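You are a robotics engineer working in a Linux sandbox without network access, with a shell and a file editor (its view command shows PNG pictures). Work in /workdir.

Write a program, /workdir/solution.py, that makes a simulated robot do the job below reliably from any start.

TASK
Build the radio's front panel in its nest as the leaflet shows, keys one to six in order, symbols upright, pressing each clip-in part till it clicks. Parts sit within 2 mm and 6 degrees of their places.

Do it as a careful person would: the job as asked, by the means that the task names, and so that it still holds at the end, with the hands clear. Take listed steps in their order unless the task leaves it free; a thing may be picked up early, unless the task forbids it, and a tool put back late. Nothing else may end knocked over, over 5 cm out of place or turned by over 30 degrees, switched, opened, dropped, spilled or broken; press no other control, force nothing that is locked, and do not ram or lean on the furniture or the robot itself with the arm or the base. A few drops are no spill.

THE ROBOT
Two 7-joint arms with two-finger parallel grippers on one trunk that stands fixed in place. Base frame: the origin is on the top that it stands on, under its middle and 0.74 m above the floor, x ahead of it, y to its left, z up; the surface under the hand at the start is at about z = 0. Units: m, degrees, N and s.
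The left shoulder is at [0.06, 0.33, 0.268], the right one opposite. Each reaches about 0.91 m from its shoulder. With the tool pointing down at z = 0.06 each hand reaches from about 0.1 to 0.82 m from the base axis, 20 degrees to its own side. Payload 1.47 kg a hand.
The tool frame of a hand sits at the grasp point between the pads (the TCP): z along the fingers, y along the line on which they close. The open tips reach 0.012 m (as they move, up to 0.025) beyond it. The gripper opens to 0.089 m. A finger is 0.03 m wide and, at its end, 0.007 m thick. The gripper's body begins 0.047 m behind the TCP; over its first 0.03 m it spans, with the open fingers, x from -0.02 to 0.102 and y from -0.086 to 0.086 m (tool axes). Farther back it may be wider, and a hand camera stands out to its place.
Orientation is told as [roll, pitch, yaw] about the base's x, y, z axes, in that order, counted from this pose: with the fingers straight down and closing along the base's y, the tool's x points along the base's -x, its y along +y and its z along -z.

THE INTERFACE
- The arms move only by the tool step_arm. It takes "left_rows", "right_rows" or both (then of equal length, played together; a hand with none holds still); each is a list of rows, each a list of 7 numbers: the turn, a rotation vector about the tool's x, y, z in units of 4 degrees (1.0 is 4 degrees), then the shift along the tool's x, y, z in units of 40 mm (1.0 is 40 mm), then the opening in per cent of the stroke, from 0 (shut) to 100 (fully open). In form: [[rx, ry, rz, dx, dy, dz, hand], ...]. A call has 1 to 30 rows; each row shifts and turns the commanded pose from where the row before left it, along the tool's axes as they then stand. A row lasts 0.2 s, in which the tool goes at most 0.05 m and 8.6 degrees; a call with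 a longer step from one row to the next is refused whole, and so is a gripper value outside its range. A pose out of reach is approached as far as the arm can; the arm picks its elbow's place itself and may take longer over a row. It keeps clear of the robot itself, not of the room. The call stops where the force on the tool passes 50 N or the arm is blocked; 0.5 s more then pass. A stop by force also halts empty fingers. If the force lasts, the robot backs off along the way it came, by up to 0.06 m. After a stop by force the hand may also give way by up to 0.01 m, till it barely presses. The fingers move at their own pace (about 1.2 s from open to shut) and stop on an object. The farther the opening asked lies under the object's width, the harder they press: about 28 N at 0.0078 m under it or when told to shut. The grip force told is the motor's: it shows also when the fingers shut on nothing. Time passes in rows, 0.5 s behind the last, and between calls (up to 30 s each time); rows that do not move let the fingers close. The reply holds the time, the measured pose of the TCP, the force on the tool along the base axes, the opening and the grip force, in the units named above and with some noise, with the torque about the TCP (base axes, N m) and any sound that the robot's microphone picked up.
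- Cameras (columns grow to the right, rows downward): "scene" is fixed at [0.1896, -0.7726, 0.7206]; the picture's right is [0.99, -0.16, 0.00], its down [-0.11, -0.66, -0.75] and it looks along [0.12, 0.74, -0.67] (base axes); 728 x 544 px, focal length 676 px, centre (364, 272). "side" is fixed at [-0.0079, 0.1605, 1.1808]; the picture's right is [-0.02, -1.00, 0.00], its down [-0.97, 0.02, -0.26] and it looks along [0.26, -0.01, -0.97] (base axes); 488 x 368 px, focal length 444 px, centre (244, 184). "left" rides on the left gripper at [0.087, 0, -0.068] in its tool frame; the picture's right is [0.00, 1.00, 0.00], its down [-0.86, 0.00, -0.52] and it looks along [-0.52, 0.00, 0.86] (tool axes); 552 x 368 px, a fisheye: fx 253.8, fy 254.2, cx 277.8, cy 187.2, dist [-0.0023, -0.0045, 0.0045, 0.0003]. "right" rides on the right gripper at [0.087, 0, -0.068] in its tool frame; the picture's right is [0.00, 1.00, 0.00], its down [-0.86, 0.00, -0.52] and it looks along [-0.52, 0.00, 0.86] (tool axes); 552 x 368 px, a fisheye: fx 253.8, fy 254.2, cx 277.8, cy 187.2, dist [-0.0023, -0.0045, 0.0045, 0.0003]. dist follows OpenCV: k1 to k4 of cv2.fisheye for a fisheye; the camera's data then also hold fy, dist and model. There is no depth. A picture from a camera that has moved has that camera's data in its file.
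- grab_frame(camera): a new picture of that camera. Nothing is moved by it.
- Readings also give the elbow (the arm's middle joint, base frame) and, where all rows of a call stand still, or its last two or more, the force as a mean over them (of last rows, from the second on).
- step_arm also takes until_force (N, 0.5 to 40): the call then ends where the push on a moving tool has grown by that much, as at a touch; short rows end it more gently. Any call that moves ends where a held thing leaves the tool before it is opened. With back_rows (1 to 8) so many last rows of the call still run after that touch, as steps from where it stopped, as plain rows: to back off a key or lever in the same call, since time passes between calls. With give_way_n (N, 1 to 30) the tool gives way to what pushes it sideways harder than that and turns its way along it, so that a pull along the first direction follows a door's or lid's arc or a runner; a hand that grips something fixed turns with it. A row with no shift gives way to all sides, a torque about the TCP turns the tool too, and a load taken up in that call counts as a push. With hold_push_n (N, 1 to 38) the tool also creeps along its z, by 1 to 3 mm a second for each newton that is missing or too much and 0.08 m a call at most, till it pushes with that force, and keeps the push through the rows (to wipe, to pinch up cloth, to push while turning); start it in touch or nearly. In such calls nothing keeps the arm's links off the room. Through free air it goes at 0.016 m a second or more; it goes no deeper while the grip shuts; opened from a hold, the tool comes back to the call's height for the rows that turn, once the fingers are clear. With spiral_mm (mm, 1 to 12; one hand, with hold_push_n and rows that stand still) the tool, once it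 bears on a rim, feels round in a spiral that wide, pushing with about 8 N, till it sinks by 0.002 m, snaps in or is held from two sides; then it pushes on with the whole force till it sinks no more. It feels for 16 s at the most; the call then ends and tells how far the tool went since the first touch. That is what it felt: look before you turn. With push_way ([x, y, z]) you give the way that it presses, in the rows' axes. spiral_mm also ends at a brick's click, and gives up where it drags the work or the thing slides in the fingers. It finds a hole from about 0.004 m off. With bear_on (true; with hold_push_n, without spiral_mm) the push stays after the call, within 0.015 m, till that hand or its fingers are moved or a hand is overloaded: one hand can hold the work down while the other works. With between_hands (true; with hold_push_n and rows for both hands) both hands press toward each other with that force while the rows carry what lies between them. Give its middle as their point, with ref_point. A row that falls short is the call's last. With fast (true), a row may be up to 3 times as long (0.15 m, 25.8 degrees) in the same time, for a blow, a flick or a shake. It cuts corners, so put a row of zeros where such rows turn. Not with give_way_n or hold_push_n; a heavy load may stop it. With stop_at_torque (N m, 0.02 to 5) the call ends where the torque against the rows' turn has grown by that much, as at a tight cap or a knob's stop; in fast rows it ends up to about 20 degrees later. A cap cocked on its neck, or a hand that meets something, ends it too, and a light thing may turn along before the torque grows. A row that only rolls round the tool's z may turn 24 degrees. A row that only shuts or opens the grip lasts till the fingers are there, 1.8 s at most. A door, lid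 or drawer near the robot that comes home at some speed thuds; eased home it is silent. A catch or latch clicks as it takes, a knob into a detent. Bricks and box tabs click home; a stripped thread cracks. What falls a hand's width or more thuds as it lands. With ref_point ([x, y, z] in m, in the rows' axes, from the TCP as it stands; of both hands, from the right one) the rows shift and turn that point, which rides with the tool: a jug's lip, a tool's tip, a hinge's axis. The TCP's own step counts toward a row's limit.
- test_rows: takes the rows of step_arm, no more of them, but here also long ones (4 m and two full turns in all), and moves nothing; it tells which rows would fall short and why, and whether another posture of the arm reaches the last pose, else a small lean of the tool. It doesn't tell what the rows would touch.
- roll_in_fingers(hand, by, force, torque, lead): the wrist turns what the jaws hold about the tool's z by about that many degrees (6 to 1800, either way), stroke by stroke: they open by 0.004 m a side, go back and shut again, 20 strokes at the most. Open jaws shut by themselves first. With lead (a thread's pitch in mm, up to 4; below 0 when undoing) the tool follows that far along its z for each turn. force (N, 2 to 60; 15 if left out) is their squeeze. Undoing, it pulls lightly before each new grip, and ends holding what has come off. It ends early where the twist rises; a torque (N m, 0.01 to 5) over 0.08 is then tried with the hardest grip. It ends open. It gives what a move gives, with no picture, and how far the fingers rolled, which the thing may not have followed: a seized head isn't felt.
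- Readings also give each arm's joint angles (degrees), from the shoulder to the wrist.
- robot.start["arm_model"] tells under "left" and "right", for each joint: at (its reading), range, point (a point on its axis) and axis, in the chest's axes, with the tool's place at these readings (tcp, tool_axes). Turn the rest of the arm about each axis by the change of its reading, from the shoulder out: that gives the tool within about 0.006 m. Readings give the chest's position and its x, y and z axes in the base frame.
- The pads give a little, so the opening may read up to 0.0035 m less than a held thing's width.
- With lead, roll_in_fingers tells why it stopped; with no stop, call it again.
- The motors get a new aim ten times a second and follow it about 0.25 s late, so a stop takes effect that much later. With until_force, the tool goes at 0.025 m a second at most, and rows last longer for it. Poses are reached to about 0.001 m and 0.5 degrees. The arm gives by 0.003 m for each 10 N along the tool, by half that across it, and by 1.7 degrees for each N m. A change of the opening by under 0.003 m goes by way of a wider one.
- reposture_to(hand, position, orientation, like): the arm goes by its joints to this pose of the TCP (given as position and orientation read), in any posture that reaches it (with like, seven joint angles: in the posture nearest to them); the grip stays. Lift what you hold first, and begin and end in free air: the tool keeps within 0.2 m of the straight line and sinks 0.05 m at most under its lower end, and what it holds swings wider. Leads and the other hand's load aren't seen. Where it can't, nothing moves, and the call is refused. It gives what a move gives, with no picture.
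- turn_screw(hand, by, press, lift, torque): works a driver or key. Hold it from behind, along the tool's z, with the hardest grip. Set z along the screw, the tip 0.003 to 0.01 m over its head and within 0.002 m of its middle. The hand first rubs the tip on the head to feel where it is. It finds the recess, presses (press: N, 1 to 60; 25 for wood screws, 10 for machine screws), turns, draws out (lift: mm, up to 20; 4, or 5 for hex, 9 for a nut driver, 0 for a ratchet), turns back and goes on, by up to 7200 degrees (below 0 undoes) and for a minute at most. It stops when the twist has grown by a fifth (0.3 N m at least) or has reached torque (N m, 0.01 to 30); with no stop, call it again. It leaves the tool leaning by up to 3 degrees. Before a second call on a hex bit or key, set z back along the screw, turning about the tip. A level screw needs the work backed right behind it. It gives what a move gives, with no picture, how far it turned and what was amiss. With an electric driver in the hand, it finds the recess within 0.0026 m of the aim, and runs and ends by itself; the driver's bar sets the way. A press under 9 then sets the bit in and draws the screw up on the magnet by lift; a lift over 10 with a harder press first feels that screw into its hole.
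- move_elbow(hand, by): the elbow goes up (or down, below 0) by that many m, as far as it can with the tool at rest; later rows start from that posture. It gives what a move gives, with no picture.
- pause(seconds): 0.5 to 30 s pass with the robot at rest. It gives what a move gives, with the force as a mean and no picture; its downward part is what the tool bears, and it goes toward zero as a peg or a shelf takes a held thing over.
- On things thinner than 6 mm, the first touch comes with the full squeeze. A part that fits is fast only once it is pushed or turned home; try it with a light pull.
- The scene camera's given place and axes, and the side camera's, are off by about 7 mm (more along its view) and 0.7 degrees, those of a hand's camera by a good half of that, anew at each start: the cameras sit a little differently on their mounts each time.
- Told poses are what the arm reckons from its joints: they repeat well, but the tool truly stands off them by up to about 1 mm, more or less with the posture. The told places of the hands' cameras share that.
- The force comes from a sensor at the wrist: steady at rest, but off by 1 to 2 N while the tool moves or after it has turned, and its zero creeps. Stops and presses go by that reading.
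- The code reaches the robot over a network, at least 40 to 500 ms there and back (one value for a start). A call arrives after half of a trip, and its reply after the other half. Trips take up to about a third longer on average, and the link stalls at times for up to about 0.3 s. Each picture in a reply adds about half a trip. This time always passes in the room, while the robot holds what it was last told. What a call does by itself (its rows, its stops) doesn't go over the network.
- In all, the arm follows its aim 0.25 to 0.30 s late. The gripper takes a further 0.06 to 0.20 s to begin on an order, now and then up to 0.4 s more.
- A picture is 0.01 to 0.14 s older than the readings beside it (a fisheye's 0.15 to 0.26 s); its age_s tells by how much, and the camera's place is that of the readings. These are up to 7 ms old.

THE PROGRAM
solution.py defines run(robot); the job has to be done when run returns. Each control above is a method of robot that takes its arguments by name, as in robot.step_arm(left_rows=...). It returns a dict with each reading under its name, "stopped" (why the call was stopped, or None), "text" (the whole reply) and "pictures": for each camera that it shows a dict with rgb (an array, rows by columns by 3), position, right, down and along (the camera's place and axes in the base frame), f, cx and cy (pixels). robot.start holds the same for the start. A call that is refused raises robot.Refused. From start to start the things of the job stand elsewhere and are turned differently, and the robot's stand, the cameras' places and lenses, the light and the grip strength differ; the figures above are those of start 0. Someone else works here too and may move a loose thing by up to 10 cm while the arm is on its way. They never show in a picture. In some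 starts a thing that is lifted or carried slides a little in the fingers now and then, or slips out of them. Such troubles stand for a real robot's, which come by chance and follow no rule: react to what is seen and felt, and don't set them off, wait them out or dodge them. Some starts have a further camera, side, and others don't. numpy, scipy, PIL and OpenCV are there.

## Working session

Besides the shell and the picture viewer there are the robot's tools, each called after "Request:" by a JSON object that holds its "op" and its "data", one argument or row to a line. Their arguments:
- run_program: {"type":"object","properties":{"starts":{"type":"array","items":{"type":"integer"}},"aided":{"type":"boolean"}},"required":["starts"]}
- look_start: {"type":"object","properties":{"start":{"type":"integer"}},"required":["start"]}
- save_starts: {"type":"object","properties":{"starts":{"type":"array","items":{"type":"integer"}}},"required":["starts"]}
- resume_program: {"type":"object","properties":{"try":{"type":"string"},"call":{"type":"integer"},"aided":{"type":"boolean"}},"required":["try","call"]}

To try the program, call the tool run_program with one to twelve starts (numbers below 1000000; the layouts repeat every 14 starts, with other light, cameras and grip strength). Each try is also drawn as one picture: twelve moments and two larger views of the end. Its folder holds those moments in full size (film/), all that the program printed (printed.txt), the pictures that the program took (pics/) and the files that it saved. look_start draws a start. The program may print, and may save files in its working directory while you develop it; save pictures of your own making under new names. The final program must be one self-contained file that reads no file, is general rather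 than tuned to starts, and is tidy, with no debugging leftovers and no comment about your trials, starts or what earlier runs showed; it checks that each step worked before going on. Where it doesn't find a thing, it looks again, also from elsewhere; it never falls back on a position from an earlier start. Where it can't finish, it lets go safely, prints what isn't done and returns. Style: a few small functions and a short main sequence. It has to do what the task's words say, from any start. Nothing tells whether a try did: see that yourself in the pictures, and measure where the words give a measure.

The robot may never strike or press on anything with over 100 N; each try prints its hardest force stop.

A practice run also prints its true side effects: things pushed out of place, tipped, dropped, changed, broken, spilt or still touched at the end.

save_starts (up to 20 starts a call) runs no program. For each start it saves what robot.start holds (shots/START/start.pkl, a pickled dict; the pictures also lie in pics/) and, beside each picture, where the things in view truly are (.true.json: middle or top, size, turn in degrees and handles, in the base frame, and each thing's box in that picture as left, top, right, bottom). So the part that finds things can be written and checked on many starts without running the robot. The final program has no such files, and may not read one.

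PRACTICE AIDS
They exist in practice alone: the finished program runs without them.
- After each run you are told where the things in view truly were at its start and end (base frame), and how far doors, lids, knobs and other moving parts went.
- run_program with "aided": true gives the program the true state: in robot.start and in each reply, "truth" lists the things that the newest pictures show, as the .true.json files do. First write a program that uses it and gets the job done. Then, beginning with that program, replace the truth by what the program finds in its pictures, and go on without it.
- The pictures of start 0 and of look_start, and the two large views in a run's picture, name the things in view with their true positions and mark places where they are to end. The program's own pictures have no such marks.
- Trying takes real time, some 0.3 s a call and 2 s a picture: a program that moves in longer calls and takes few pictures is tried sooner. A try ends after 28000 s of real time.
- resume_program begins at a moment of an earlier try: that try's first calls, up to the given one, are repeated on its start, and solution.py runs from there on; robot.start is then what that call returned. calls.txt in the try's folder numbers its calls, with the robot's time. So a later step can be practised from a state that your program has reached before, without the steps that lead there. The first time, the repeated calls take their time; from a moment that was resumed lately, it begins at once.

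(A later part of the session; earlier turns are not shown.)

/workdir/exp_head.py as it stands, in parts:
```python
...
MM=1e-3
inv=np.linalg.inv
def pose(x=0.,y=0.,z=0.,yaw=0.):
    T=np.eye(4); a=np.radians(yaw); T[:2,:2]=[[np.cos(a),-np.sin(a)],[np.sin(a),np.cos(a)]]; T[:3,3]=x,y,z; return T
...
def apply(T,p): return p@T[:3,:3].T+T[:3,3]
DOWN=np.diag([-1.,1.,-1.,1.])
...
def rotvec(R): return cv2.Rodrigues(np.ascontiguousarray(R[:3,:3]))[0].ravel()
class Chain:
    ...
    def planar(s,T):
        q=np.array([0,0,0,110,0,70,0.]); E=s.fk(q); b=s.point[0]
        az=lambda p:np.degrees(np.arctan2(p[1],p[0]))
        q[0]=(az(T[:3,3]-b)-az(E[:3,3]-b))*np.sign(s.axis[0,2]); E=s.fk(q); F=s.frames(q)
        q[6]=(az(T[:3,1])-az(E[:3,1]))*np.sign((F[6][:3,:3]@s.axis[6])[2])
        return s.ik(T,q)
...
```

```bash
cd /workdir && cat m8.py && cat m3.py && cat m9.py && cat m10.py && cat exp_head.py && cat ut.py && cat tr.py
```

```text
from vis import *
from ut import proj
exec(open('kin.py').read())
# link, x,y,z (mm from the shoulder, in the square posture), r
BALLS=[(0,0,0,z,52) for z in(-230,-190,-150,-110,-70,-35,0)]+[(1,0,-75,0,55),(1,0,-80,60,48),(1,0,-70,120,50),(1,0,-10,125,50),(1,0,0,180,48),(2,0,25,215,48),(2,15,75,250,46),(2,52,85,293,50),
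(3,52,30,293,48),(3,60,-10,300,50),(3,100,0,345,48),(3,150,0,370,46),(4,205,0,370,44),(4,255,10,370,42),(4,300,45,370,34),(4,345,65,370,36),(4,395,55,370,45),(5,395,0,370,48),(5,435,0,370,48),(5,471,0,365,48),(5,471,0,320,42),(5,471,0,280,42)]
HAND=[(0,0,-120,40),(0,0,-90,38),(0,25,-70,30),(0,-25,-70,30),(-38,0,-100,27),(93,0,-81,22),(65,0,-108,14)]
def balls(c,q):
    ref=np.array([0,0,0,90,0,90,0.]); F=c.frames(np.array(q,float)); G=F@inv(c.frames(ref))
    return [(apply(G[b[0]],np.array(b[1:4])*[1,np.sign(c.point[0,1]),1]*MM+c.point[0]),b[4]*MM) for b in BALLS]+[(apply(F[6]@c.tool,np.array(b[:3])*MM),b[3]*MM) for b in HAND]
ims=[]
for s,cn in((0,'side'),(12,'side'),(13,'side'),(1,'side')):
    st=pickle.load(open(f'shots/{s}/start.pkl','rb')); p=st['pictures'][cn]; k=800/p['rgb'].shape[1]; a=cv2.resize(p['rgb'][...,::-1],(800,600))
    for side in('left','right'):
        for X,r in balls(Chain(st,side),st[side+'_joint angles']):
            u=proj(p,X)*k; d=(X-p['position'])@p['along']
            if d>0.1: cv2.circle(a,tuple(u.astype(int)),int(k*r*p['f']/d),(0,0,255),1)
    ims.append(a[:480])
cv2.imwrite('v/a.png',sheet(ims))
from vis import *
D='runs/005_start14/'
V=[loadv(D+f'nest{j}.pkl') for j in range(14)]+[loadv(D+f'bezel{j}.pkl') for j in range(2)]
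GREEN=(35,85,45);WHITE=(175,172,165);BLACK=(25,25,28);BEIGE=(150,143,130)
def nest(p):
    g=lambda k:p[k]
    zb=g('zb')
    def frame(w,h,x,y,z,t): return Prism(rect(w+2*t,h+2*t,x,y),zb,z,WHITE,(120,118,112),holes=[rect(w,h,x,y)])
    P=[Prism(rect(g('bw'),g('bh')),0,g('bz'),BEIGE,NAN),Prism(rect(g('hw')-1,g('hh')-1),zb-1,zb,GREEN),
       Prism(rect(g('hw'),g('hh')),g('bz'),g('hz'),BLACK,holes=[rect(g('iw'),g('ih'))]),
       frame(g('dw'),g('dh'),0,g('dy'),g('dz'),g('dt')),frame(g('pw'),g('ph'),g('px'),g('py'),g('pz'),g('kt')),frame(g('ew'),g('ph'),g('ex'),g('ey'),g('pz'),g('kt')),
       Prism(rect(5*g('kp')+g('kw')+2*g('kt'),g('kh')+2*g('kt'),g('kx'),g('ky')),zb,g('kz'),WHITE,(120,118,112),holes=[rect(g('kw'),g('kh'),g('kx')+(i-2.5)*g('kp'),g('ky')) for i in range(6)])]
    P+=[Prism(rect(16,26,sx*129,sy*50),0,26,NAN) for sx in(-1,1) for sy in(-1,1)]+[Prism(rect(16,16,sx*96,-32),0,55,NAN) for sx in(-1,1)]
    return P,pose(p['x']*MM,p['y']*MM,p['z']*MM,p['yaw'])@twist([0,0,0,np.radians(p['rx']),np.radians(p['ry']),0])
par=dict(x=284,y=167,z=0,yaw=-90,rx=0,ry=0,zb=14,bw=276,bh=164,bz=10,hw=243,hh=132,iw=237,ih=126,hz=26,dw=102,dh=46,dy=16,dz=24,dt=2,pw=30,ph=18,px=-93,py=20,pz=22,kt=2,ew=24,ex=93,ey=20,kp=22,kw=18,kh=16,kx=0,ky=-47,kz=22)
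if __name__=='__main__':
    sig=dict(x=10,y=10,z=5,yaw=2,m0=4,m1=4,m2=4,m3=.5,m4=.5,m5=.5)
    par,_=bundle(V,nest,par,sig,(10,8,6,4))
    sig.update({k:2 for k in par if k not in sig}); sig['z']=0.01; sig['rx']=sig['ry']=0.01
    for k in ('zb','bz','hz','dz','pz','kz'): par[k]+=par['z']
    par['z']=0
    par,_=bundle(V,nest,par,sig,(4,3,2,2))
    sig.update({f'v{i}_{k}':0.3 if k<3 else 0.08 for i in range(len(V)) for k in range(6)}); sig.update(f=2,fy=1,cx=2,cy=2,k=0.01,bias=0.3)
    par,sd=bundle(V,nest,par,sig,(2,1.5,1.5))
    print(np.array([[par[f'v{i}_{k}'] for k in range(6)] for i in range(len(V))]).round(2))
    print({k:round(float(v),2) for k,v in sd.items() if '_' not in k})
    pickle.dump(par,open('nestpar.pkl','wb'))
    cv2.imwrite('v/a.png',sheet([overlay(V[i],[nest(par)]) for i in (6,10)]))
from vis import *
import m3,os
exec(open('kin.py').read())
np.set_printoptions(suppress=True,precision=2,linewidth=200)
N=pickle.load(open('nestpar.pkl','rb')); N={k:v for k,v in N.items() if '_' not in k and k[0]!='m' and k not in('f','fy','cx','cy','k')}
D='runs/007_start28/'
def tool(d,s):
    T=np.eye(4); T[:3,:3]=Rot.from_euler('xyz',d[s+'_orientation'],degrees=True).as_matrix(); T[:3,3]=d[s+'_position']; return T@DOWN
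def lv(n,mode='tool'):
    v=loadv(D+n+'.pkl'); d,l=pickle.load(open(D+n+'.pkl','rb')); s=list(d['pictures'])[0]; v.g=s[0].upper(); v.q=l[s+'_joint angles']
    if mode=='tool': v.told=tool(l,s)@NOM
    return v
if __name__=='__main__':
  for mode in('cam','tool'):
    V=[lv(f'{s}{j}',mode) for s in('right','left') for j in range(8) if os.path.exists(D+f'{s}{j}.pkl')]
    sig=dict(x=10,y=10,z=5,yaw=2); sig.update({f'{g}m{k}':4 if k<3 else .5 for g in'LR' for k in range(6)})
    par,_=bundle(V,m3.nest,dict(N,Lcx=-.5,Lcy=-.5,Rcx=-.5,Rcy=-.5),sig,(10,6,4,2),verbose=False)
    sig.update({f'v{i}_{k}':0.3 if k<3 else 0.08 for i in range(len(V)) for k in range(6)}); sig.update({g+k:v for g in'LR' for k,v in dict(f=2,fy=1,cx=2,cy=2,k=0.01,bias=0.3).items()})
    par,sd=bundle(V,m3.nest,par,sig,(2,1.5))
    E=np.array([[par[f'v{i}_{k}'] for k in range(6)] for i in range(len(V))]); print(mode,'rms',E.std(0))
    print(np.array([np.r_[v.T[:3,:3]@e[:3],v.T[:3,:3]@e[3:]] for v,e in zip(V,E)]).T)
    pickle.dump(par,open(f'par28{mode}.pkl','wb'))
from m9 import *
V=[lv(f'{s}{j}') for s in('right','left') for j in range(8)]
par=pickle.load(open('par28tool.pkl','rb')); par={k:v for k,v in par.items() if '_' not in k}
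for g in'LR': par.update({g+'f':0,g+'fy':0,g+'k':0})
par['z']=0
sig={k:2 for k in N if k not in('z','rx','ry','bias')}; sig.update({f'{g}m{k}':4 if k<3 else .5 for g in'LR' for k in range(6)})
sig.update({f'v{i}_{k}':0.1 if k<3 else 0.04 for i in range(len(V)) for k in range(6)}); sig.update({g+k:v for g in'LR' for k,v in dict(f=1,fy=1,cx=2,cy=2,bias=0.3).items()})
par,sd=bundle(V,m3.nest,par,sig,(2,1.5,1.5)); pickle.dump(par,open('par28b.pkl','wb'))
print(np.array([[par[f'v{i}_{k}'] for k in range(6)] for i in range(len(V))]).std(0))
cam={k:v for k,v in par.items() if k[0] in'LR'}
def go(names,model,p,fixed=(),reaches=(4,3,2,1.5),z=4,gamma=.7,show=(0,1)):
    B=[lv(n) for n in names]; q,_=bundle(B,model,{**cam,**p},dict(x=2,y=2,yaw=2),(4,3),verbose=False)
    sig={k:2 for k in p if k not in fixed}; sig.update({f'v{i}_{k}':0.1 if k<3 else 0.04 for i in range(len(B)) for k in range(6)})
    q,_=bundle(B,model,q,sig,reaches,verbose=False); print(names[0],{k:round(float(q[k]),2) for k in p})
    return [overlay(B[i],[model(q)],z=z,gamma=gamma) for i in show if i<len(B)]
P=lambda p:pose(p['x']*MM,p['y']*MM,0,p['yaw'])
ims=go([f'disp_{j}' for j in range(3)],lambda p:([Prism(rect(p['w'],p['h']),0,p['t'],(170,170,170),NAN),Prism(rect(p['sw'],p['sh'],0,p['sy']),p['t'],p['t']+.05,(40,45,85)),Prism(rect(p['ow'],p['oh'],0,p['oy']),p['t'],p['t']+.05,(210,110,50))],P(p)),dict(x=408,y=137,yaw=68,w=100,h=44,t=14,sw=94,sh=35,sy=1.5,ow=38,oh=4,oy=-19))
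key=lambda c:lambda p:([Prism(rect(p['w'],p['h']),0,p['t']-1.2,c),Prism(rect(p['w']-2.4,p['h']-2.4),p['t']-1.2,p['t'],c)],P(p))
ims+=go([f'two_{j}' for j in range(3)],key((35,35,38)),dict(x=434,y=45,yaw=-74,w=16,h=14,t=19),z=6)
ims+=go([f'keys_{j}' for j in range(3)]+[f'keys2_{j}' for j in range(3)],key((160,35,35)),dict(x=175,y=-52,yaw=-65,w=28,h=16,t=19),z=6)
ims+=go([f'eject_{j}' for j in range(2)]+[f'keys2_{j}' for j in range(3)],key((30,55,130)),dict(x=174,y=-232,yaw=47,w=22,h=16,t=19),z=6)
ims+=go(['ring_1','left6','left7','left5','left4'],lambda p:([Prism(disc(p['d']),0,8,(200,200,200),NAN,holes=[disc(p['di'])]),Prism(disc(40),0,p['t'],(170,170,170),NAN,holes=[disc(p['dh'])])],P(p)),dict(x=168,y=331,yaw=0,d=41,di=34,dh=15,t=2),z=6,show=(0,1,2,3,4),gamma=1)
K=(35,33,38)
def bezel(p):
    g=p.get
    return [Prism(rect(g('w'),g('h')),0,g('t'),K,holes=[rect(g('dw'),g('dh'),0,g('dy')),rect(g('kw'),g('kh'),0,g('ky')),rect(g('pw'),g('ph'),-g('px'),g('py')),rect(g('ew'),g('ph'),g('px'),g('py')),disc(g('d'),g('sx'),g('sy')),disc(g('d'),-g('sx'),g('sy'))]),
      Prism(rect(g('rw'),g('rh'),0,g('ry')),g('t'),g('rz'),K,(15,15,15)),Prism(rect(g('gw')+2*g('gt'),g('gh')+2*g('gt'),0,g('gy')),g('t'),g('gz'),K,(15,15,15),holes=[rect(g('gw'),g('gh'),0,g('gy'))])],P(p)
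ims+=go([f'bezel_{j}' for j in range(6)],bezel,dict(x=398,y=531,yaw=180,w=243,h=132,t=5,dw=101.6,dh=45.6,dy=16,kw=128,kh=16,ky=-46,pw=30,ph=18,px=92,py=20,ew=24,d=16,sx=96,sy=-32,rw=80,rh=12,ry=-22,rz=17,gw=137,gh=11,gy=53,gz=10,gt=2),z=2,gamma=.5,show=(0,4))
cv2.imwrite('v/a.png',sheet(ims,1800))
import numpy as np, cv2, pickle
from scipy.spatial.transform import Rotation as Rot
MM=1e-3
inv=np.linalg.inv
def pose(x=0.,y=0.,z=0.,yaw=0.):
    T=np.eye(4); a=np.radians(yaw); T[:2,:2]=[[np.cos(a),-np.sin(a)],[np.sin(a),np.cos(a)]]; T[:3,3]=x,y,z; return T
def twist(v):
    T=np.eye(4); T[:3,:3]=cv2.Rodrigues(np.array(v[3:6],float))[0]; T[:3,3]=v[:3]; return T
def apply(T,p): return p@T[:3,:3].T+T[:3,3]
DOWN=np.diag([-1.,1.,-1.,1.])
def turn(axis,deg):
    v=np.zeros(6); v[3+'xyz'.index(axis)]=np.radians(deg); return twist(v)
def rotvec(R): return cv2.Rodrigues(np.ascontiguousarray(R[:3,:3]))[0].ravel()
class Chain:
    def __init__(s,start,side):
        m=start['arm_model'][side]; C=np.array(start['chest axes']).T; o=np.array(start['chest position'])
        s.at=np.array(m['at']); s.range=np.array(m['range']); s.point=np.array(m['point'])@C.T+o; a=np.array(m['axis'])@C.T; s.axis=a/np.linalg.norm(a,axis=1,keepdims=True)
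        s.tool=np.eye(4); s.tool[:3,:3]=C@np.array(m['tool_axes']).T; s.tool[:3,3]=C@m['tcp']+o
        s.K=np.cross(np.eye(3),s.axis[:,None]); s.K2=s.K@s.K
    def frames(s,q):
        a=np.radians(q-s.at)[:,None,None]; F=np.tile(np.eye(4),(7,1,1))
        F[:,:3,:3]+=np.sin(a)*s.K+(1-np.cos(a))*s.K2
        F[:,:3,3]=s.point-np.einsum('nij,nj->ni',F[:,:3,:3],s.point)
        for i in range(1,7): F[i]=F[i-1]@F[i]
        return F
    def fk(s,q): return s.frames(np.array(q,float))[6]@s.tool
    def ik(s,T,q,free=(0,1,3,4,5,6)):
        q=np.array(q,float); free=list(free)
        for _ in range(40):
            F=s.frames(q); E=F[6]@s.tool
            e=np.r_[T[:3,3]-E[:3,3],0.2*rotvec(T[:3,:3]@E[:3,:3].T)]
            if np.linalg.norm(e)<2e-4: return (q-s.range.mean(1)+180)%360-180+s.range.mean(1)
            ax=np.einsum('nij,nj->ni',F[:,:3,:3],s.axis); pt=np.einsum('nij,nj->ni',F[:,:3,:3],s.point)+F[:,:3,3]
            J=np.c_[np.cross(ax,E[:3,3]-pt),0.2*ax][free].T
            d=np.degrees(J.T@np.linalg.solve(J@J.T+1e-4*np.eye(6),e)); q[free]+=d*min(1,25/abs(d).max())
        return None
    def planar(s,T):
        q=np.array([0,0,0,110,0,70,0.]); E=s.fk(q); b=s.point[0]
        az=lambda p:np.degrees(np.arctan2(p[1],p[0]))
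        q[0]=(az(T[:3,3]-b)-az(E[:3,3]-b))*np.sign(s.axis[0,2]); E=s.fk(q); F=s.frames(q)
        q[6]=(az(T[:3,1])-az(E[:3,1]))*np.sign((F[6][:3,:3]@s.axis[6])[2])
        return s.ik(T,q)
np.set_printoptions(suppress=True,precision=2,linewidth=200)
def run(robot):
    C={s:Chain(robot.start,s) for s in('left','right')}
    def tool(d,s):
        T=np.eye(4); T[:3,:3]=Rot.from_euler('xyz',d[s+'_orientation'],degrees=True).as_matrix(); T[:3,3]=d[s+'_position']; return T@DOWN
    def rep(tag,d,s,T=None):
        e='' if T is None else ((tool(d,s)-T)[:3,3]*1000,np.degrees(rotvec(tool(d,s)@inv(T))))
        print(tag,s,d['t'],d[s+'_joint angles'],*e,d['stopped'])
    def go(s,T,q=None):
        q=C[s].planar(T) if q is None else q
        try: d=robot.reposture_to(hand=s,position=T[:3,3].tolist(),orientation=Rot.from_matrix((T@DOWN)[:3,:3]).as_euler('xyz',degrees=True).tolist(),like=[float(v) for v in q])
        except robot.Refused as e: print('REFUSED',e); return
        return d
    def rows(s,r,T=None,**k):
        d=robot.step_arm(**{s+'_rows':r},**k); return d
    def cam(s):
        d=robot.pause(seconds=0.5); p=robot.grab_frame(camera=s)['pictures'][s]; T=tool(d,s)
        print('cam',apply(inv(T),p['position'])*1000,T[:3,:3].T@p['along']*100,T[:3,:3].T@p['right']*100)
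    NOM=np.eye(4); NOM[:3,:3]=np.array([[0,1,0],[-0.8557,0,-0.5175],[-0.5175,0,0.8557]]).T; NOM[:3,3]=[0.0865,0,-0.068]
    def aim(t,dist,yaw,pitch,roll=0):
        T=pose(yaw=yaw)@turn('y',pitch)@turn('x',roll)@DOWN; c=T@NOM; T[:3,3]=np.array(t)-dist*c[:3,2]-c[:3,3]; return T
    def snap(s,name):
        l=robot.pause(seconds=0.6); d=robot.grab_frame(camera=s); pickle.dump((d,l),open(name+'.pkl','wb'))
import numpy as np, cv2, pickle
def load(f):
    d=pickle.load(open(f,'rb'))
    if isinstance(d,tuple): d=d[0]
    return list(d['pictures'].values())[0]
def proj(p,X):
    R=np.array([p['right'],p['down'],p['along']])
    c=(X-p['position'])@R.T
    if p.get('model')=='fisheye':
        r=np.hypot(c[...,0],c[...,1]); th=np.arctan2(r,c[...,2]); k=p['dist']
        td=th*(1+k[0]*th**2+k[1]*th**4+k[2]*th**6+k[3]*th**8); s=td/np.maximum(r,1e-12)
        return np.stack([p['cx']+p['f']*c[...,0]*s,p['cy']+p['fy']*c[...,1]*s],-1)
    return np.stack([p['cx']+p['f']*c[...,0]/c[...,2],p['cy']+p['f']*c[...,1]/c[...,2]],-1)
def undist(p,f=700,w=1400,h=1000):
    u,v=np.meshgrid(np.arange(w)-w/2,np.arange(h)-h/2)
    X=p['position']-u[...,None]*p['right']-v[...,None]*p['down']+f*p['along']
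    m=proj(p,X).astype(np.float32)
    return cv2.remap(p['rgb'][...,::-1].copy(),m[...,0],m[...,1],cv2.INTER_CUBIC)
def ortho(p,c,yaw,w,h,res,z):
    a=np.radians(yaw); ex=np.array([np.cos(a),np.sin(a),0]); ey=np.array([-np.sin(a),np.cos(a),0])
    u,v=np.meshgrid((np.arange(w)-(w-1)/2)*res,(np.arange(h)-(h-1)/2)*res)
    X=np.array([c[0],c[1],z])+u[...,None]*ex-v[...,None]*ey
    m=proj(p,X).astype(np.float32)
    return cv2.remap(p['rgb'][...,::-1].copy(),m[...,0],m[...,1],cv2.INTER_CUBIC)
from scipy.spatial.transform import Rotation as Rot
def fix(p,m):
    "camera corrected by mount error m (rotvec, shift in camera axes)"
    R=np.array([p['right'],p['down'],p['along']]).T
    u,_,vt=np.linalg.svd(R); R=u@vt
    R2=R@Rot.from_rotvec(m[:3]).as_matrix()
    q=dict(p); q['position']=p['position']+R@m[3:6]; q['right'],q['down'],q['along']=R2.T
    if len(m)>6:
        q['f']=p['f']*(1+m[6]); q['fy']=p['fy']*(1+m[7]); q['cx']=p['cx']+m[8]*100; q['cy']=p['cy']+m[9]*100
        q['dist']=p['dist']+[m[10],0,0,0]
    return q
def ray(p,uv):
    uv=np.asarray(uv,float)
    x=(uv[...,0]-p['cx'])/p['f']; y=(uv[...,1]-p['cy'])/p.get('fy',p['f'])
    if p.get('model')=='fisheye':
        td=np.hypot(x,y)+1e-12; th=td.copy(); k=p['dist']
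        for _ in range(5): th=td/(1+k[0]*th**2+k[1]*th**4+k[2]*th**6+k[3]*th**8)
        c=np.stack([x/td*np.sin(th),y/td*np.sin(th),np.cos(th)],-1)
    else: c=np.stack([x,y,np.ones_like(x)],-1)
    return c@np.array([p['right'],p['down'],p['along']])
def onplane(p,uv,z):
    d=ray(p,uv); return p['position']+d*((z-p['position'][2])/d[...,2])[...,None]
import json,glob,pickle,sys
def truth(s):
    out={}
    for f in glob.glob(f'shots/{s}/pics/*.true.json'):
        for t in json.load(open(f))['things']:
            out[(t['name'],tuple(t.get('centre',t.get('top'))))]=t
    return sorted(out.values(),key=lambda t:t['name'])
if __name__=='__main__':
  for s in map(int,sys.argv[1:]):
    d=pickle.load(open(f'shots/{s}/start.pkl','rb'))
    print('==',s,d['left_position'],d['right_position'],d['left_orientation'],d['chest position'],d['chest axes'][0],list(d['pictures']))
    for t in truth(s):
        print('  ',t['name'][:18].ljust(18),t['centre'],t['yaw'],t['tilt'] or '', {k:v for k,v in t.items() if k not in('name','centre','yaw','tilt','box','size','foot_top_z')} or '', t['size'] if s<2 else '')
```

View /workdir/start0/pics/000_scene.png

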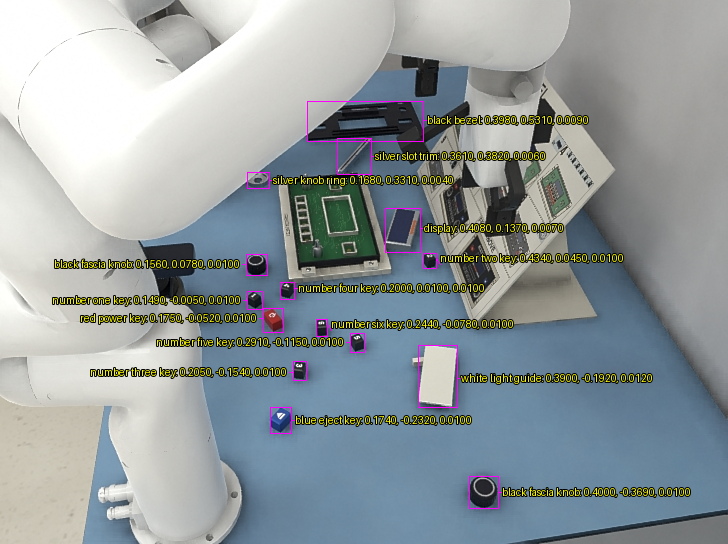

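View /workdir/start0/pics/000_side.png

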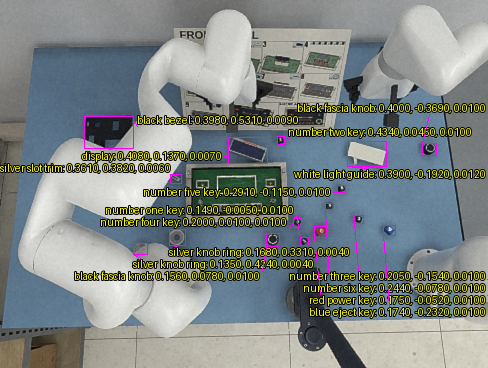

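```bash
cd /workdir && python3 tr.py 0 1 | head -40; cat shots/0/pics/*scene.true.json | head -60; ls runs/* | head -40; cat solution.py | tail -32
```

```text
== 0 [0.4286, 0.1739, 0.2718] [0.4379, -0.1481, 0.2626] [0.0, 0.0, -0.1] [-0.0, -0.0, 0.268] [1.0, -0.0004, 0.0] ['scene', 'right', 'left', 'side']
   black bezel        [0.398, 0.531, 0.009] 180.0   [0.243, 0.132, 0.017]
   black fascia knob  [0.156, 0.078, 0.01] 6.0   [0.031, 0.031, 0.019]
   black fascia knob  [0.4, -0.369, 0.01] -71.0   [0.031, 0.031, 0.019]
   blue eject key     [0.174, -0.232, 0.01] 47.0   [0.022, 0.016, 0.019]
   display            [0.408, 0.137, 0.007] 68.0   [0.1, 0.044, 0.014]
   number five key    [0.291, -0.115, 0.01] -72.0   [0.016, 0.014, 0.019]
   number four key    [0.2, 0.01, 0.01] -120.0   [0.016, 0.014, 0.019]
   number one key     [0.149, -0.005, 0.01] -47.0   [0.016, 0.014, 0.019]
   number six key     [0.244, -0.078, 0.01] -91.0   [0.016, 0.014, 0.019]
   number three key   [0.205, -0.154, 0.01] -109.0   [0.016, 0.014, 0.019]
   number two key     [0.434, 0.045, 0.01] -74.0   [0.016, 0.014, 0.019]
   red power key      [0.175, -0.052, 0.01] -65.0   [0.028, 0.016, 0.019]
   silver knob ring   [0.168, 0.331, 0.004] -47.0   [0.041, 0.041, 0.008]
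   silver knob ring   [0.135, 0.424, 0.004] -3.0   [0.041, 0.041, 0.008]
   silver slot trim   [0.361, 0.382, 0.006] 56.0   [0.136, 0.01, 0.012]
   white light guide  [0.39, -0.192, 0.012] -108.0   [0.1, 0.044, 0.004]
== 1 [0.4585, -0.0613, 0.2354] [0.3979, -0.4855, 0.3075] [0.0, 0.1, 0.1] [-0.0001, 0.0003, 0.2681] [1.0, 0.0002, 0.0] ['scene', 'right', 'left', 'side']
   black bezel        [0.188, 0.206, 0.009] 20.0   [0.243, 0.132, 0.017]
   black fascia knob  [0.479, -0.537, 0.01] 165.0   [0.031, 0.031, 0.019]
   black fascia knob  [0.269, -0.392, 0.01] -12.0   [0.031, 0.031, 0.019]
   blue eject key     [0.511, -0.491, 0.01] -45.0   [0.022, 0.016, 0.019]
   display            [0.709, -0.264, 0.007] 179.0   [0.1, 0.044, 0.014]
   number five key    [0.42, -0.291, 0.01] 37.0   [0.016, 0.014, 0.019]
   number four key    [0.353, -0.388, 0.01] -72.0   [0.016, 0.014, 0.019]
   number one key     [0.389, -0.352, 0.01] -96.0   [0.016, 0.014, 0.019]
   number six key     [0.547, -0.23, 0.01] -40.0   [0.016, 0.014, 0.019]
   number three key   [0.537, -0.275, 0.01] -133.0   [0.016, 0.014, 0.019]
   number two key     [0.426, -0.12, 0.01] -76.0   [0.016, 0.014, 0.019]
   red power key      [0.347, -0.455, 0.01] -30.0   [0.028, 0.016, 0.019]
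   silver knob ring   [-0.065, -0.116, 0.004] 173.0   [0.041, 0.041, 0.008]
   silver knob ring   [0.085, -0.146, 0.004] 110.0   [0.041, 0.041, 0.008]
   silver slot trim   [0.171, -0.307, 0.006] -54.0   [0.136, 0.01, 0.012]
   white light guide  [0.616, -0.361, 0.012] -58.0   [0.1, 0.044, 0.004]
{"time_s": 0.0, "things": [{"name": "white light guide", "centre": [0.39, -0.192, 0.012], "size": [0.1, 0.044, 0.004], "yaw": -108.0, "tilt": 0, "foot_top_z": [0.01, 0.014], "box": [418, 345, 457, 407]}, {"name": "silver knob ring", "centre": [0.168, 0.331, 0.004], "size": [0.041, 0.041, 0.008], "yaw": -47.0, "tilt": 0, "foot_top_z": [0.0, 0.008], "box": [247, 172, 269, 188]}, {"name": "silver knob ring", "centre": [0.135, 0.424, 0.004], "size": [0.041, 0.041, 0.008], "yaw": -3.0, "tilt": 0, "foot_top_z": [0.0, 0.008]}, {"name": "display", "centre": [0.408, 0.137, 0.007], "size": [0.1, 0.044, 0.014], "yaw": 68.0, "tilt": 0, "foot_top_z": [0.0, 0.014], "box": [385, 208, 420, 252]}, {"name": "number one key", "centre": [0.149, -0.005, 0.01], "size": [0.016, 0.014, 0.019], "yaw": -47.0, "tilt": 0, "foot_top_z": [0.0, 0.019], "box": [247, 291, 262, 309]}, {"name": "number two key", "centre": [0.434, 0.045, 0.01], "size": [0.016, 0.014, 0.019], "yaw": -74.0, "tilt": 0, "foot_top_z": [0.0, 0.019], "box": [423, 253, 436, 268]}, {"name": "number three key", "centre": [0.205, -0.154, 0.01], "size": [0.016, 0.014, 0.019], "yaw": -109.0, "tilt": 0, "foot_top_z": [0.0, 0.019], "box": [293, 361, 306, 380]}, {"name": "number four key", "centre": [0.2, 0.01, 0.01], "size": [0.016, 0.014, 0.019], "yaw": -120.0, "tilt": 0, "foot_top_z": [0.0, 0.019], "box": [280, 282, 294, 299]}, {"name": "number five key", "centre": [0.291, -0.115, 0.01], "size": [0.016, 0.014, 0.019], "yaw": -72.0, "tilt": 0,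 "foot_top_z": [0.0, 0.019], "box": [350, 333, 364, 352]}, {"name": "number six key", "centre": [0.244, -0.078, 0.01], "size": [0.016, 0.014, 0.019], "yaw": -91.0, "tilt": 0, "foot_top_z": [0.0, 0.019], "box": [316, 319, 327, 336]}, {"name": "red power key", "centre": [0.175, -0.052, 0.01], "size": [0.028, 0.016, 0.019], "yaw": -65.0, "tilt": 0, "foot_top_z": [0.0, 0.019], "box": [263, 308, 283, 332]}, {"name": "blue eject key", "centre": [0.174, -0.232, 0.01], "size": [0.022, 0.016, 0.019], "yaw": 47.0, "tilt": 0, "foot_top_z": [0.0, 0.019], "box": [270, 407, 291, 433]}, {"name": "black bezel", "centre": [0.398, 0.531, 0.009], "size": [0.243, 0.132, 0.017], "yaw": 180.0, "tilt": 0, "foot_top_z": [0.0, 0.017], "box": [307, 101, 423, 141]}, {"name": "silver slot trim", "centre": [0.361, 0.382, 0.006], "size": [0.136, 0.01, 0.012], "yaw": 56.0, "tilt": 0, "foot_top_z": [0.0, 0.012], "box": [337, 138, 371, 174]}, {"name": "black fascia knob", "centre": [0.156, 0.078, 0.01], "size": [0.031, 0.031, 0.019], "yaw": 6.0, "tilt": 0, "foot_top_z": [0.0, 0.019], "box": [246, 254, 267, 275]}, {"name": "black fascia knob", "centre": [0.4, -0.369, 0.01], "size": [0.031, 0.031, 0.019], "yaw": -71.0, "tilt": 0, "foot_top_z": [0.0, 0.019], "box": [469, 476, 498, 508]}]}runs/002_start6:
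pics

runs/003_start0:
a.pkl
b0.pkl
b1.pkl
b2.pkl
b3.pkl
b4.pkl
b5.pkl
b6.pkl
b7.pkl
b8.pkl
c0.pkl
c1.pkl
c2.pkl
c3.pkl
calls.txt
film
film.png
pics
printed.txt
solution.py

runs/005_start14:
bezel0.pkl
bezel1.pkl
bezel2.pkl
bezel3.pkl
bezel4.pkl
bezel5.pkl
calls.txt
f0.pkl
f100.pkl
f16.pkl
f28.pkl
f40.pkl
f55.pkl
f75.pkl
        d=robot.step_arm(**{s+'_rows':r},**k); return d
    def cam(s):
        d=robot.pause(seconds=0.5); p=robot.grab_frame(camera=s)['pictures'][s]; T=tool(d,s)
        print('cam',apply(inv(T),p['position'])*1000,T[:3,:3].T@p['along']*100,T[:3,:3].T@p['right']*100)
    NOM=np.eye(4); NOM[:3,:3]=np.array([[0,1,0],[-0.8557,0,-0.5175],[-0.5175,0,0.8557]]).T; NOM[:3,3]=[0.0865,0,-0.068]
    def aim(t,dist,yaw,pitch,roll=0):
        T=pose(yaw=yaw)@turn('y',pitch)@turn('x',roll)@DOWN; c=T@NOM; T[:3,3]=np.array(t)-dist*c[:3,2]-c[:3,3]; return T
    def snap(s,name):
        l=robot.pause(seconds=0.6); d=robot.grab_frame(camera=s); pickle.dump((d,l),open(name+'.pkl','wb'))
    def touch(s,x,y,yaw):
        if go(s,pose(x,y,0.12,yaw)@DOWN) is None: return
        rows(s,[[0,0,0,0,0,0.75,16]]*3)
        d=rows(s,[[0,0,0,0,0,0.025,16]]*10,until_force=3); print('touch',s,x,y,yaw,d[s+'_position'],d[s+'_orientation'],d[s+'_contact_force'])
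        rows(s,[[0,0,0,0,0,-0.75,16]]*3)
    go('left',pose(0.3,0.55,0.25,180)@DOWN)
    for a in((0.33,-0.3,90),(0.33,-0.3,180),(0.33,-0.3,-90),(0.6,-0.3,90),(0.6,-0.3,-90),(0.3,-0.03,0),(0.13,0.17,0),(0.13,0.17,180)): touch('right',*a)
    N=(0.2866,0.17,0.025)
    for s in('right','left'):
        rows(s,[[0]*6+[100]])
        for j,a in enumerate([(0.17,0,0),(0.2,0,30),(0.2,0,15,20),(0.2,0,15,-20),(0.19,-90 if s=='right' else 90,5),(0.17,180,0),(0.2,180,30),(0.27,180,15)]):
            go(s,aim(N,*a)); snap(s,f'{s}{j}')
        if s=='right':
            for n,t in(('disp',(0.408,0.137,0.01)),('two',(0.434,0.045,0.015)),('keys',(0.19,-0.02,0.015)),('keys2',(0.23,-0.12,0.015)),('eject',(0.19,-0.21,0.015)),('ring',(0.17,0.31,0.005))):
                for j,a in enumerate([(0.17,0,0),(0.16,0,30),(0.17,-80,10)]):
                    T=aim(t,*a)
                    if go(s,pose(z=0.05)@T) and go(s,T): snap(s,f'{n}_{j}'); rows(s,[[0,0,0,0,0,-0.75,100]]*2)
            go('right',pose(0.35,-0.3,0.25,180)@DOWN)
    for a in((0.13,0.17,0),(0.3,-0.03,0),(0.3,-0.03,180),(0.3,-0.28,0),(0.6,0.45,90),(0.25,0.68,90),(0.25,0.68,-90)): touch('left',*a)
    rows(s,[[0]*6+[100]])
    for j,a in enumerate([(0.17,90,0),(0.17,90,30),(0.17,180,10),(0.17,-90,0),(0.17,-90,-15),(0.17,0,10)]):
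        T=aim((0.398,0.50,0.01),*a)
        if go(s,pose(z=0.05)@T) and go(s,T): snap(s,f'bezel_{j}'); rows(s,[[0,0,0,0,0,-0.75,100]]*2)
```

```bash
cd /workdir && python3 - <<'E'
h=open('exp_head.py').read()
h=h[:h.index('def run(robot)')]
h+='''
def tool(d,s):
    T=np.eye(4); T[:3,:3]=Rot.from_euler('xyz',d[s+'_orientation'],degrees=True).as_matrix(); T[:3,3]=d[s+'_position']; return T@DOWN
def tipf(gap): return np.interp(gap,[0.025,0.0359,0.0489,0.0667,0.0888],[0.025,0.0242,0.0229,0.0192,0.0121])
class Arm:
    def __init__(s,robot,side):
        s.r=robot; s.side=side; s.c=Chain(START(robot),side); s.d=robot.start; s.cmd=tool(s.d,side); s.g=s.d[side+'_finger_gap']/0.0888*100; s.g=min(100,s.g); s.n=0
    def go(s,T,q=None):
        q=s.c.planar(T) if q is None else q
        s.d=s.r.reposture_to(hand=s.side,position=T[:3,3].tolist(),orientation=Rot.from_matrix((T@DOWN)[:3,:3]).as_euler('xyz',degrees=True).tolist(),like=[float(v) for v in q]); s.cmd=T
    def line(s,T,step=0.03,gap=None,**k):
        if gap is not None: s.g=gap/0.0888*100
        D=inv(s.cmd)@T; rv=rotvec(D); n=int(max(1,np.ceil(np.linalg.norm(D[:3,3])/step),np.ceil(np.degrees(np.linalg.norm(rv))/8)))
        rows=[[*map(float,np.degrees(rv)/n/4),*map(float,cv2.Rodrigues(rv*i/n)[0].T@D[:3,3]/n/0.04),float(s.g)] for i in range(n)]
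        s.d=s.r.step_arm(**{s.side+'_rows':rows},**k); s.cmd=tool(s.d,s.side) if s.d['stopped'] else T
        return s.d
    def still(s,n,gap=None,**k):
        if gap is not None: s.g=gap/0.0888*100
        s.d=s.r.step_arm(**{s.side+'_rows':[[0,0,0,0,0,0,float(s.g)]]*n},**k)
        if k: s.cmd=tool(s.d,s.side)
        return s.d
    def rep(s,tag):
        d=s.d; x={k:v for k,v in d.items() if not k.startswith(('left_','right_','chest')) and k not in('text','pictures','truth','t')}
        print(tag,d['t'],apply(inv(NEST),np.array(d[s.side+'_position']))*1000,d[s.side+'_contact_force'],d[s.side+'_moment'],d[s.side+'_finger_gap'],d[s.side+'_grasp_force'],x)
    def snap(s,name,what=None):
        d=s.r.grab_frame(camera=s.side); pickle.dump((d,s.d),open(name+'.pkl','wb'))
        for t in d.get('truth',[]):
            if what and what in t['name']: print('   truth',name,apply(inv(NEST),np.array(t['centre']))*1000,t['yaw'],t['tilt'],t['foot_top_z'])
def START(robot): return robot.start
NEST=pose(0.287,0.1701,0,-90.05)
'''
open('exp2.py','w').write(h)
open('solution.py','w').write(h+'''
def run(robot):
    L,R=Arm(robot,'left'),Arm(robot,'right')
    print([k for k in robot.start]); 
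    tr={}
    for t in robot.start['truth']: tr.setdefault(t['name'],[]).append(t)
    L.go(pose(0.3,0.55,0.25,180)@DOWN)
    def job(A,name,i,xy,width,tipz,flip,zguess,yawoff=0,open_by=0.016,dy=0):
        t=tr[name][i]; P=pose(*t['centre'][:2],t['foot_top_z'][0],t['yaw']+yawoff)
        G=pose(0,dy,tipz+tipf(width),90+flip)@DOWN   # closes along part y
        G=pose(0,dy,tipz+tipf(width),flip)@DOWN
        A.go(pose(z=0.09)@P@G); A.still(1,gap=width+open_by); A.line(P@G); A.still(1,gap=0); A.rep(name+' grip')
        A.line(pose(z=0.09)@P@G); A.rep('lift')
        Q=NEST@pose(xy[0]*MM,xy[1]*MM,zguess)
        A.go(pose(z=0.07)@Q@G); A.line(pose(z=0.012)@Q@G); A.snap(name.replace(' ','_')+'_hover',name)
        A.line(pose(z=-0.008)@Q@G,step=0.001,until_force=3); A.rep('touch'); A.snap(name.replace(' ','_')+'_touch',name)
        for k in range(3):
            A.line(pose(z=-0.012)@A.cmd,step=0.001,until_force=10+8*k); A.rep('press')
        print(A.d['text'][-300:])
        A.still(1,gap=width+0.008); A.line(pose(z=0.03)@A.cmd); A.snap(name.replace(' ','_')+'_done',name); A.line(pose(z=0.05)@A.cmd)
    job(R,'white light guide',0,(0,16),0.044,0.0015,0,0.0204)
    job(R,'display',0,(0,16),0.044,0.006,0,0.0244)
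    job(R,'number five key',0,(33,-46),0.014,0.011,0,0.0204)
''')
E
```

```text
(no output)
```

Request:
{"op": "run_program", "data": {
  "starts": [0],
  "aided": true
}}

```text
start 0: the program ran to its end; ended at 94 s after 52 calls; force stops 0; side effects: none; picture: runs/008_start0/film.png
truly, at the start (base frame, m): white light guide middle [0.39, -0.192, 0.012], turned -108.0 degrees; silver knob ring middle [0.168, 0.331, 0.004], turned -47.0 degrees; silver knob ring middle [0.135, 0.424, 0.004], turned -3.0 degrees; display middle [0.408, 0.137, 0.007], turned 68.0 degrees; number one key middle [0.149, -0.005, 0.01], turned -47.0 degrees; number two key middle [0.434, 0.045, 0.01], turned -74.0 degrees; number three key middle [0.205, -0.154, 0.01], turned -109.0 degrees; number four key middle [0.2, 0.01, 0.01], turned -120.0 degrees; number five key middle [0.291, -0.115, 0.01], turned -72.0 degrees; number six key middle [0.244, -0.078, 0.01], turned -91.0 degrees; red power key middle [0.175, -0.052, 0.01], turned -65.0 degrees; blue eject key middle [0.174, -0.232, 0.01], turned 47.0 degrees; black bezel middle [0.398, 0.531, 0.009], turned 180.0 degrees; silver slot trim middle [0.361, 0.382, 0.006], turned 56.0 degrees; black fascia knob middle [0.156, 0.078, 0.01], turned 6.0 degrees; black fascia knob middle [0.4, -0.369, 0.01], turned -71.0 degrees
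truly, at the end (base frame, m): white light guide middle [0.307, 0.17, 0.026], turned -90.0 degrees; silver knob ring middle [0.168, 0.331, 0.004], turned -47.0 degrees; silver knob ring middle [0.135, 0.424, 0.004], turned -3.0 degrees; display middle [0.312, 0.176, 0.037], turned -88.0 degrees; number one key middle [0.149, -0.005, 0.01], turned -47.0 degrees; number two key middle [0.434, 0.045, 0.01], turned -74.0 degrees; number three key middle [0.205, -0.154, 0.01], turned -109.0 degrees; number four key middle [0.2, 0.01, 0.01], turned -120.0 degrees; number five key middle [0.241, 0.137, 0.03], turned -90.0 degrees; number six key middle [0.244, -0.078, 0.01], turned -91.0 degrees; red power key middle [0.175, -0.052, 0.01], turned -65.0 degrees; blue eject key middle [0.174, -0.232, 0.01], turned 47.0 degrees; black bezel middle [0.398, 0.531, 0.009], turned 180.0 degrees; silver slot trim middle [0.361, 0.382, 0.006], turned 56.0 degrees; black fascia knob middle [0.156, 0.078, 0.01], turned 6.0 degrees; black fascia knob middle [0.4, -0.369, 0.01], turned -71.0 degrees
.4] [0.14, -0.01, 0.0] 0.0139 28.0 {'stopped': None, "right joints allow a turn about the tool's z of": [240.0, -110.0]}
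lift 75.2 [285.3    4.05 126.1 ] [0.3, -0.4, 0.7] [0.04, 0.04, -0.01] 0.0139 27.9 {'stopped': None, "right joints allow a turn about the tool's z of": [290.0, -160.0]}
   truth number_five_key_hover [ 32.14 -44.97  42.  ] -90.0 0 [0.033, 0.052]
touch 81.1 [ 33.04 -45.77  60.6 ] [0.4, -0.4, 0.5] [-0.04, 0.04, 0.01] 0.0139 27.7 {'stopped': "stopped in row 10 (right hand): the force on the tool changed by as much as was asked; the commanded pose now lies on the row's line, as far along as the tool got", "right joints allow a turn about the tool's z of": [230.0, -190.0], 'stopped in row 10 (right hand)': "the force on the tool changed by as much as was asked; the commanded pose now lies on the row's line, as far along as the tool got"}
   truth number_five_key_touch [ 32.14 -44.97  34.  ] -90.0 0 [0.025, 0.044]
press 83.7 [ 33.24 -45.87  60.2 ] [-0.5, -1.2, 1.1] [-0.05, 0.01, -0.01] 0.0139 27.5 {'stopped': "stopped in row 7 (right hand): the force on the tool changed by as much as was asked; the commanded pose now lies on the row's line, as far along as the tool got", "right joints allow a turn about the tool's z of": [230.0, -190.0], 'stopped in row 7 (right hand)': "the force on the tool changed by as much as was asked; the commanded pose now lies on the row's line, as far along as the tool got"}
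press 87.1 [ 34.04 -46.27  56.  ] [-0.8, -1.7, 1.8] [-0.02, -0.03, 0.01] 0.0139 27.8 {'stopped': "stopped in row 13 (right hand): the force on the tool changed by as much as was asked; the commanded pose now lies on the row's line, as far along as the tool got", "right joints allow a turn about the tool's z of": [230.0, -190.0], 'heard': 'snap', 'stopped in row 13 (right hand)': "the force on the tool changed by as much as was asked; the commanded pose now lies on the row's line, as far along as the tool got"}
press 90.4 [ 33.34 -46.47  54.7 ] [-5.0, -12.8, 22.4] [-0.23, 0.14, 0.0] 0.0139 28.3 {'stopped': None, "right joints allow a turn about the tool's z of": [230.0, -190.0]}
t_grasp_force: 28.3
right_joint angles: [68.2, 20.8, 0.6, 121.1, -0.2, 38.3, -21.0]
right_elbow: [0.116, -0.1879, 0.5231]
right joints allow a turn about the tool's z of: [230.0, -190.0]
chest position: [-0.0, -0.0, 0.268]
chest axes: [[1.0, 0.0, 0.0002], [0.0, 1.0, 0.0001], [-0.0002, -0.0001, 1.0]]
   truth number_five_key_done [ 33.14 -45.97  30.  ] -90.0 0 [0.02, 0.039]
```

```bash
cd /workdir && sed -e 's/"right joints allow[^]]*\]//' -e "s/the force on the tool changed[^\"]*//g" runs/008_start0/printed.txt | grep -v -e ^right -e ^chest | cut -c1-260; ls runs/008_start0
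```

```text
['stopped', 'text', 't', 'left_position', 'left_orientation', 'left_contact_force', 'left_moment', 'left_finger_gap', 'left_grasp_force', 'left_joint angles', 'left_elbow', 'right_position', 'right_orientation', 'right_contact_force', 'right_moment', 'right_fi
white light guide grip 10.8 [361.31 109.02  43.4 ] [-0.9, 1.0, 13.1] [-0.71, -0.84, 0.07] 0.0153 28.0 {'stopped': None, }
lift 12.1 [362.01 102.32 124.5 ] [-3.3, 3.3, -2.6] [-0.41, -0.53, -0.03] 0.0041 26.1 {'stopped': None, }
   truth white_light_guide_hover [ 0.08 21.   42.  ] -90.0 91 [0.02, 0.064]
touch 19.1 [-3.92 19.7  65.5 ] [-0.1, -0.4, 0.6] [0.08, 0.01, 0.0] 0.0041 24.8 {'stopped': "stopped in row 12 (right hand): ", , 'stopped in row 12 (right hand)': ""}
   truth white_light_guide_touch [ 0.08 20.   42.  ] -90.0 90 [0.02, 0.064]
press 21.5 [-4.02 20.1  65.5 ] [0.0, 0.2, 0.9] [-0.09, 0.03, 0.01] 0.0041 25.7 {'stopped': "stopped in row 8 (right hand): ", , 'stopped in row 8 (right hand)': ""}
press 24.3 [-4.12 20.4  65.6 ] [-0.4, -1.0, 0.4] [0.05, -0.02, 0.01] 0.0041 25.5 {'stopped': "stopped in row 11 (right hand): ", , 'stopped in row 11 (right hand)': ""}
press 27.4 [-4.32 20.9  65.4 ] [-4.4, -12.0, 22.4] [-0.28, 0.18, 0.06] 0.0041 25.6 {'stopped': None, }
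t_grasp_force: 25.6
   truth white_light_guide_done [ 0.08 21.   42.  ] -90.0 90 [0.02, 0.064]
display grip 41.8 [ 33.09 120.83  28.9 ] [1.1, -0.5, 0.3] [0.07, 0.17, 0.0] 0.0439 27.8 {'stopped': None, }
lift 43.3 [ 33.39 120.93 119.7 ] [0.6, -0.3, -0.3] [0.04, 0.1, 0.0] 0.0439 27.8 {'stopped': None, }
   truth display_hover [-3.92 22.   70.  ] -90.0 2 [0.062, 0.078]
touch 53.6 [-5.52 24.   65.7 ] [-0.7, -0.1, -0.9] [0.01, -0.09, 0.0] 0.0435 25.8 {'stopped': "stopped in row 18 (right hand): ", , 'stopped in row 18 (right hand)': ""}
   truth display_touch [-3.92 24.   69.  ] -90.0 2 [0.061, 0.077]
press 57.0 [-6.22 23.59 53.6 ] [-0.2, -0.3, -0.3] [0.03, -0.04, -0.01] 0.0435 25.9 {'stopped': None, }
press 60.1 [-6.62 23.99 47.9 ] [-1.5, -3.7, 10.0] [-0.23, 0.34, 0.09] 0.0435 25.8 {'stopped': None, }
press 63.4 [-7.12 24.39 47.2 ] [-5.5, -12.4, 30.1] [-0.75, 0.84, 0.18] 0.0435 25.6 {'stopped': None, }
rasp_force: 25.6
   truth display_done [-5.92 24.99 37.  ] -88.0 7 [0.027, 0.047]
number five key grip 74.0 [285.4    4.35  35.8 ] [-0.1, -1.0, 0.4] [0.14, -0.01, 0.0] 0.0139 28.0 {'stopped': None, }
lift 75.2 [285.3    4.05 126.1 ] [0.3, -0.4, 0.7] [0.04, 0.04, -0.01] 0.0139 27.9 {'stopped': None, }
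   truth number_five_key_hover [ 32.14 -44.97  42.  ] -90.0 0 [0.033, 0.052]
touch 81.1 [ 33.04 -45.77  60.6 ] [0.4, -0.4, 0.5] [-0.04, 0.04, 0.01] 0.0139 27.7 {'stopped': "stopped in row 10 (right hand): ", , 'stopped in row 10 (right hand)': ""}
   truth number_five_key_touch [ 32.14 -44.97  34.  ] -90.0 0 [0.025, 0.044]
press 83.7 [ 33.24 -45.87  60.2 ] [-0.5, -1.2, 1.1] [-0.05, 0.01, -0.01] 0.0139 27.5 {'stopped': "stopped in row 7 (right hand): ", , 'stopped in row 7 (right hand)': ""}
press 87.1 [ 34.04 -46.27  56.  ] [-0.8, -1.7, 1.8] [-0.02, -0.03, 0.01] 0.0139 27.8 {'stopped': "stopped in row 13 (right hand): ", , 'heard': 'snap', 'stopped in row 13 (right hand)': ""}
press 90.4 [ 33.34 -46.47  54.7 ] [-5.0, -12.8, 22.4] [-0.23, 0.14, 0.0] 0.0139 28.3 {'stopped': None, }
t_grasp_force: 28.3
   truth number_five_key_done [ 33.14 -45.97  30.  ] -90.0 0 [0.02, 0.039]
calls.txt
display_done.pkl
display_hover.pkl
display_touch.pkl
film
film.png
number_five_key_done.pkl
number_five_key_hover.pkl
number_five_key_touch.pkl
pics
printed.txt
solution.py
white_light_guide_done.pkl
white_light_guide_hover.pkl
white_light_guide_touch.pkl
```

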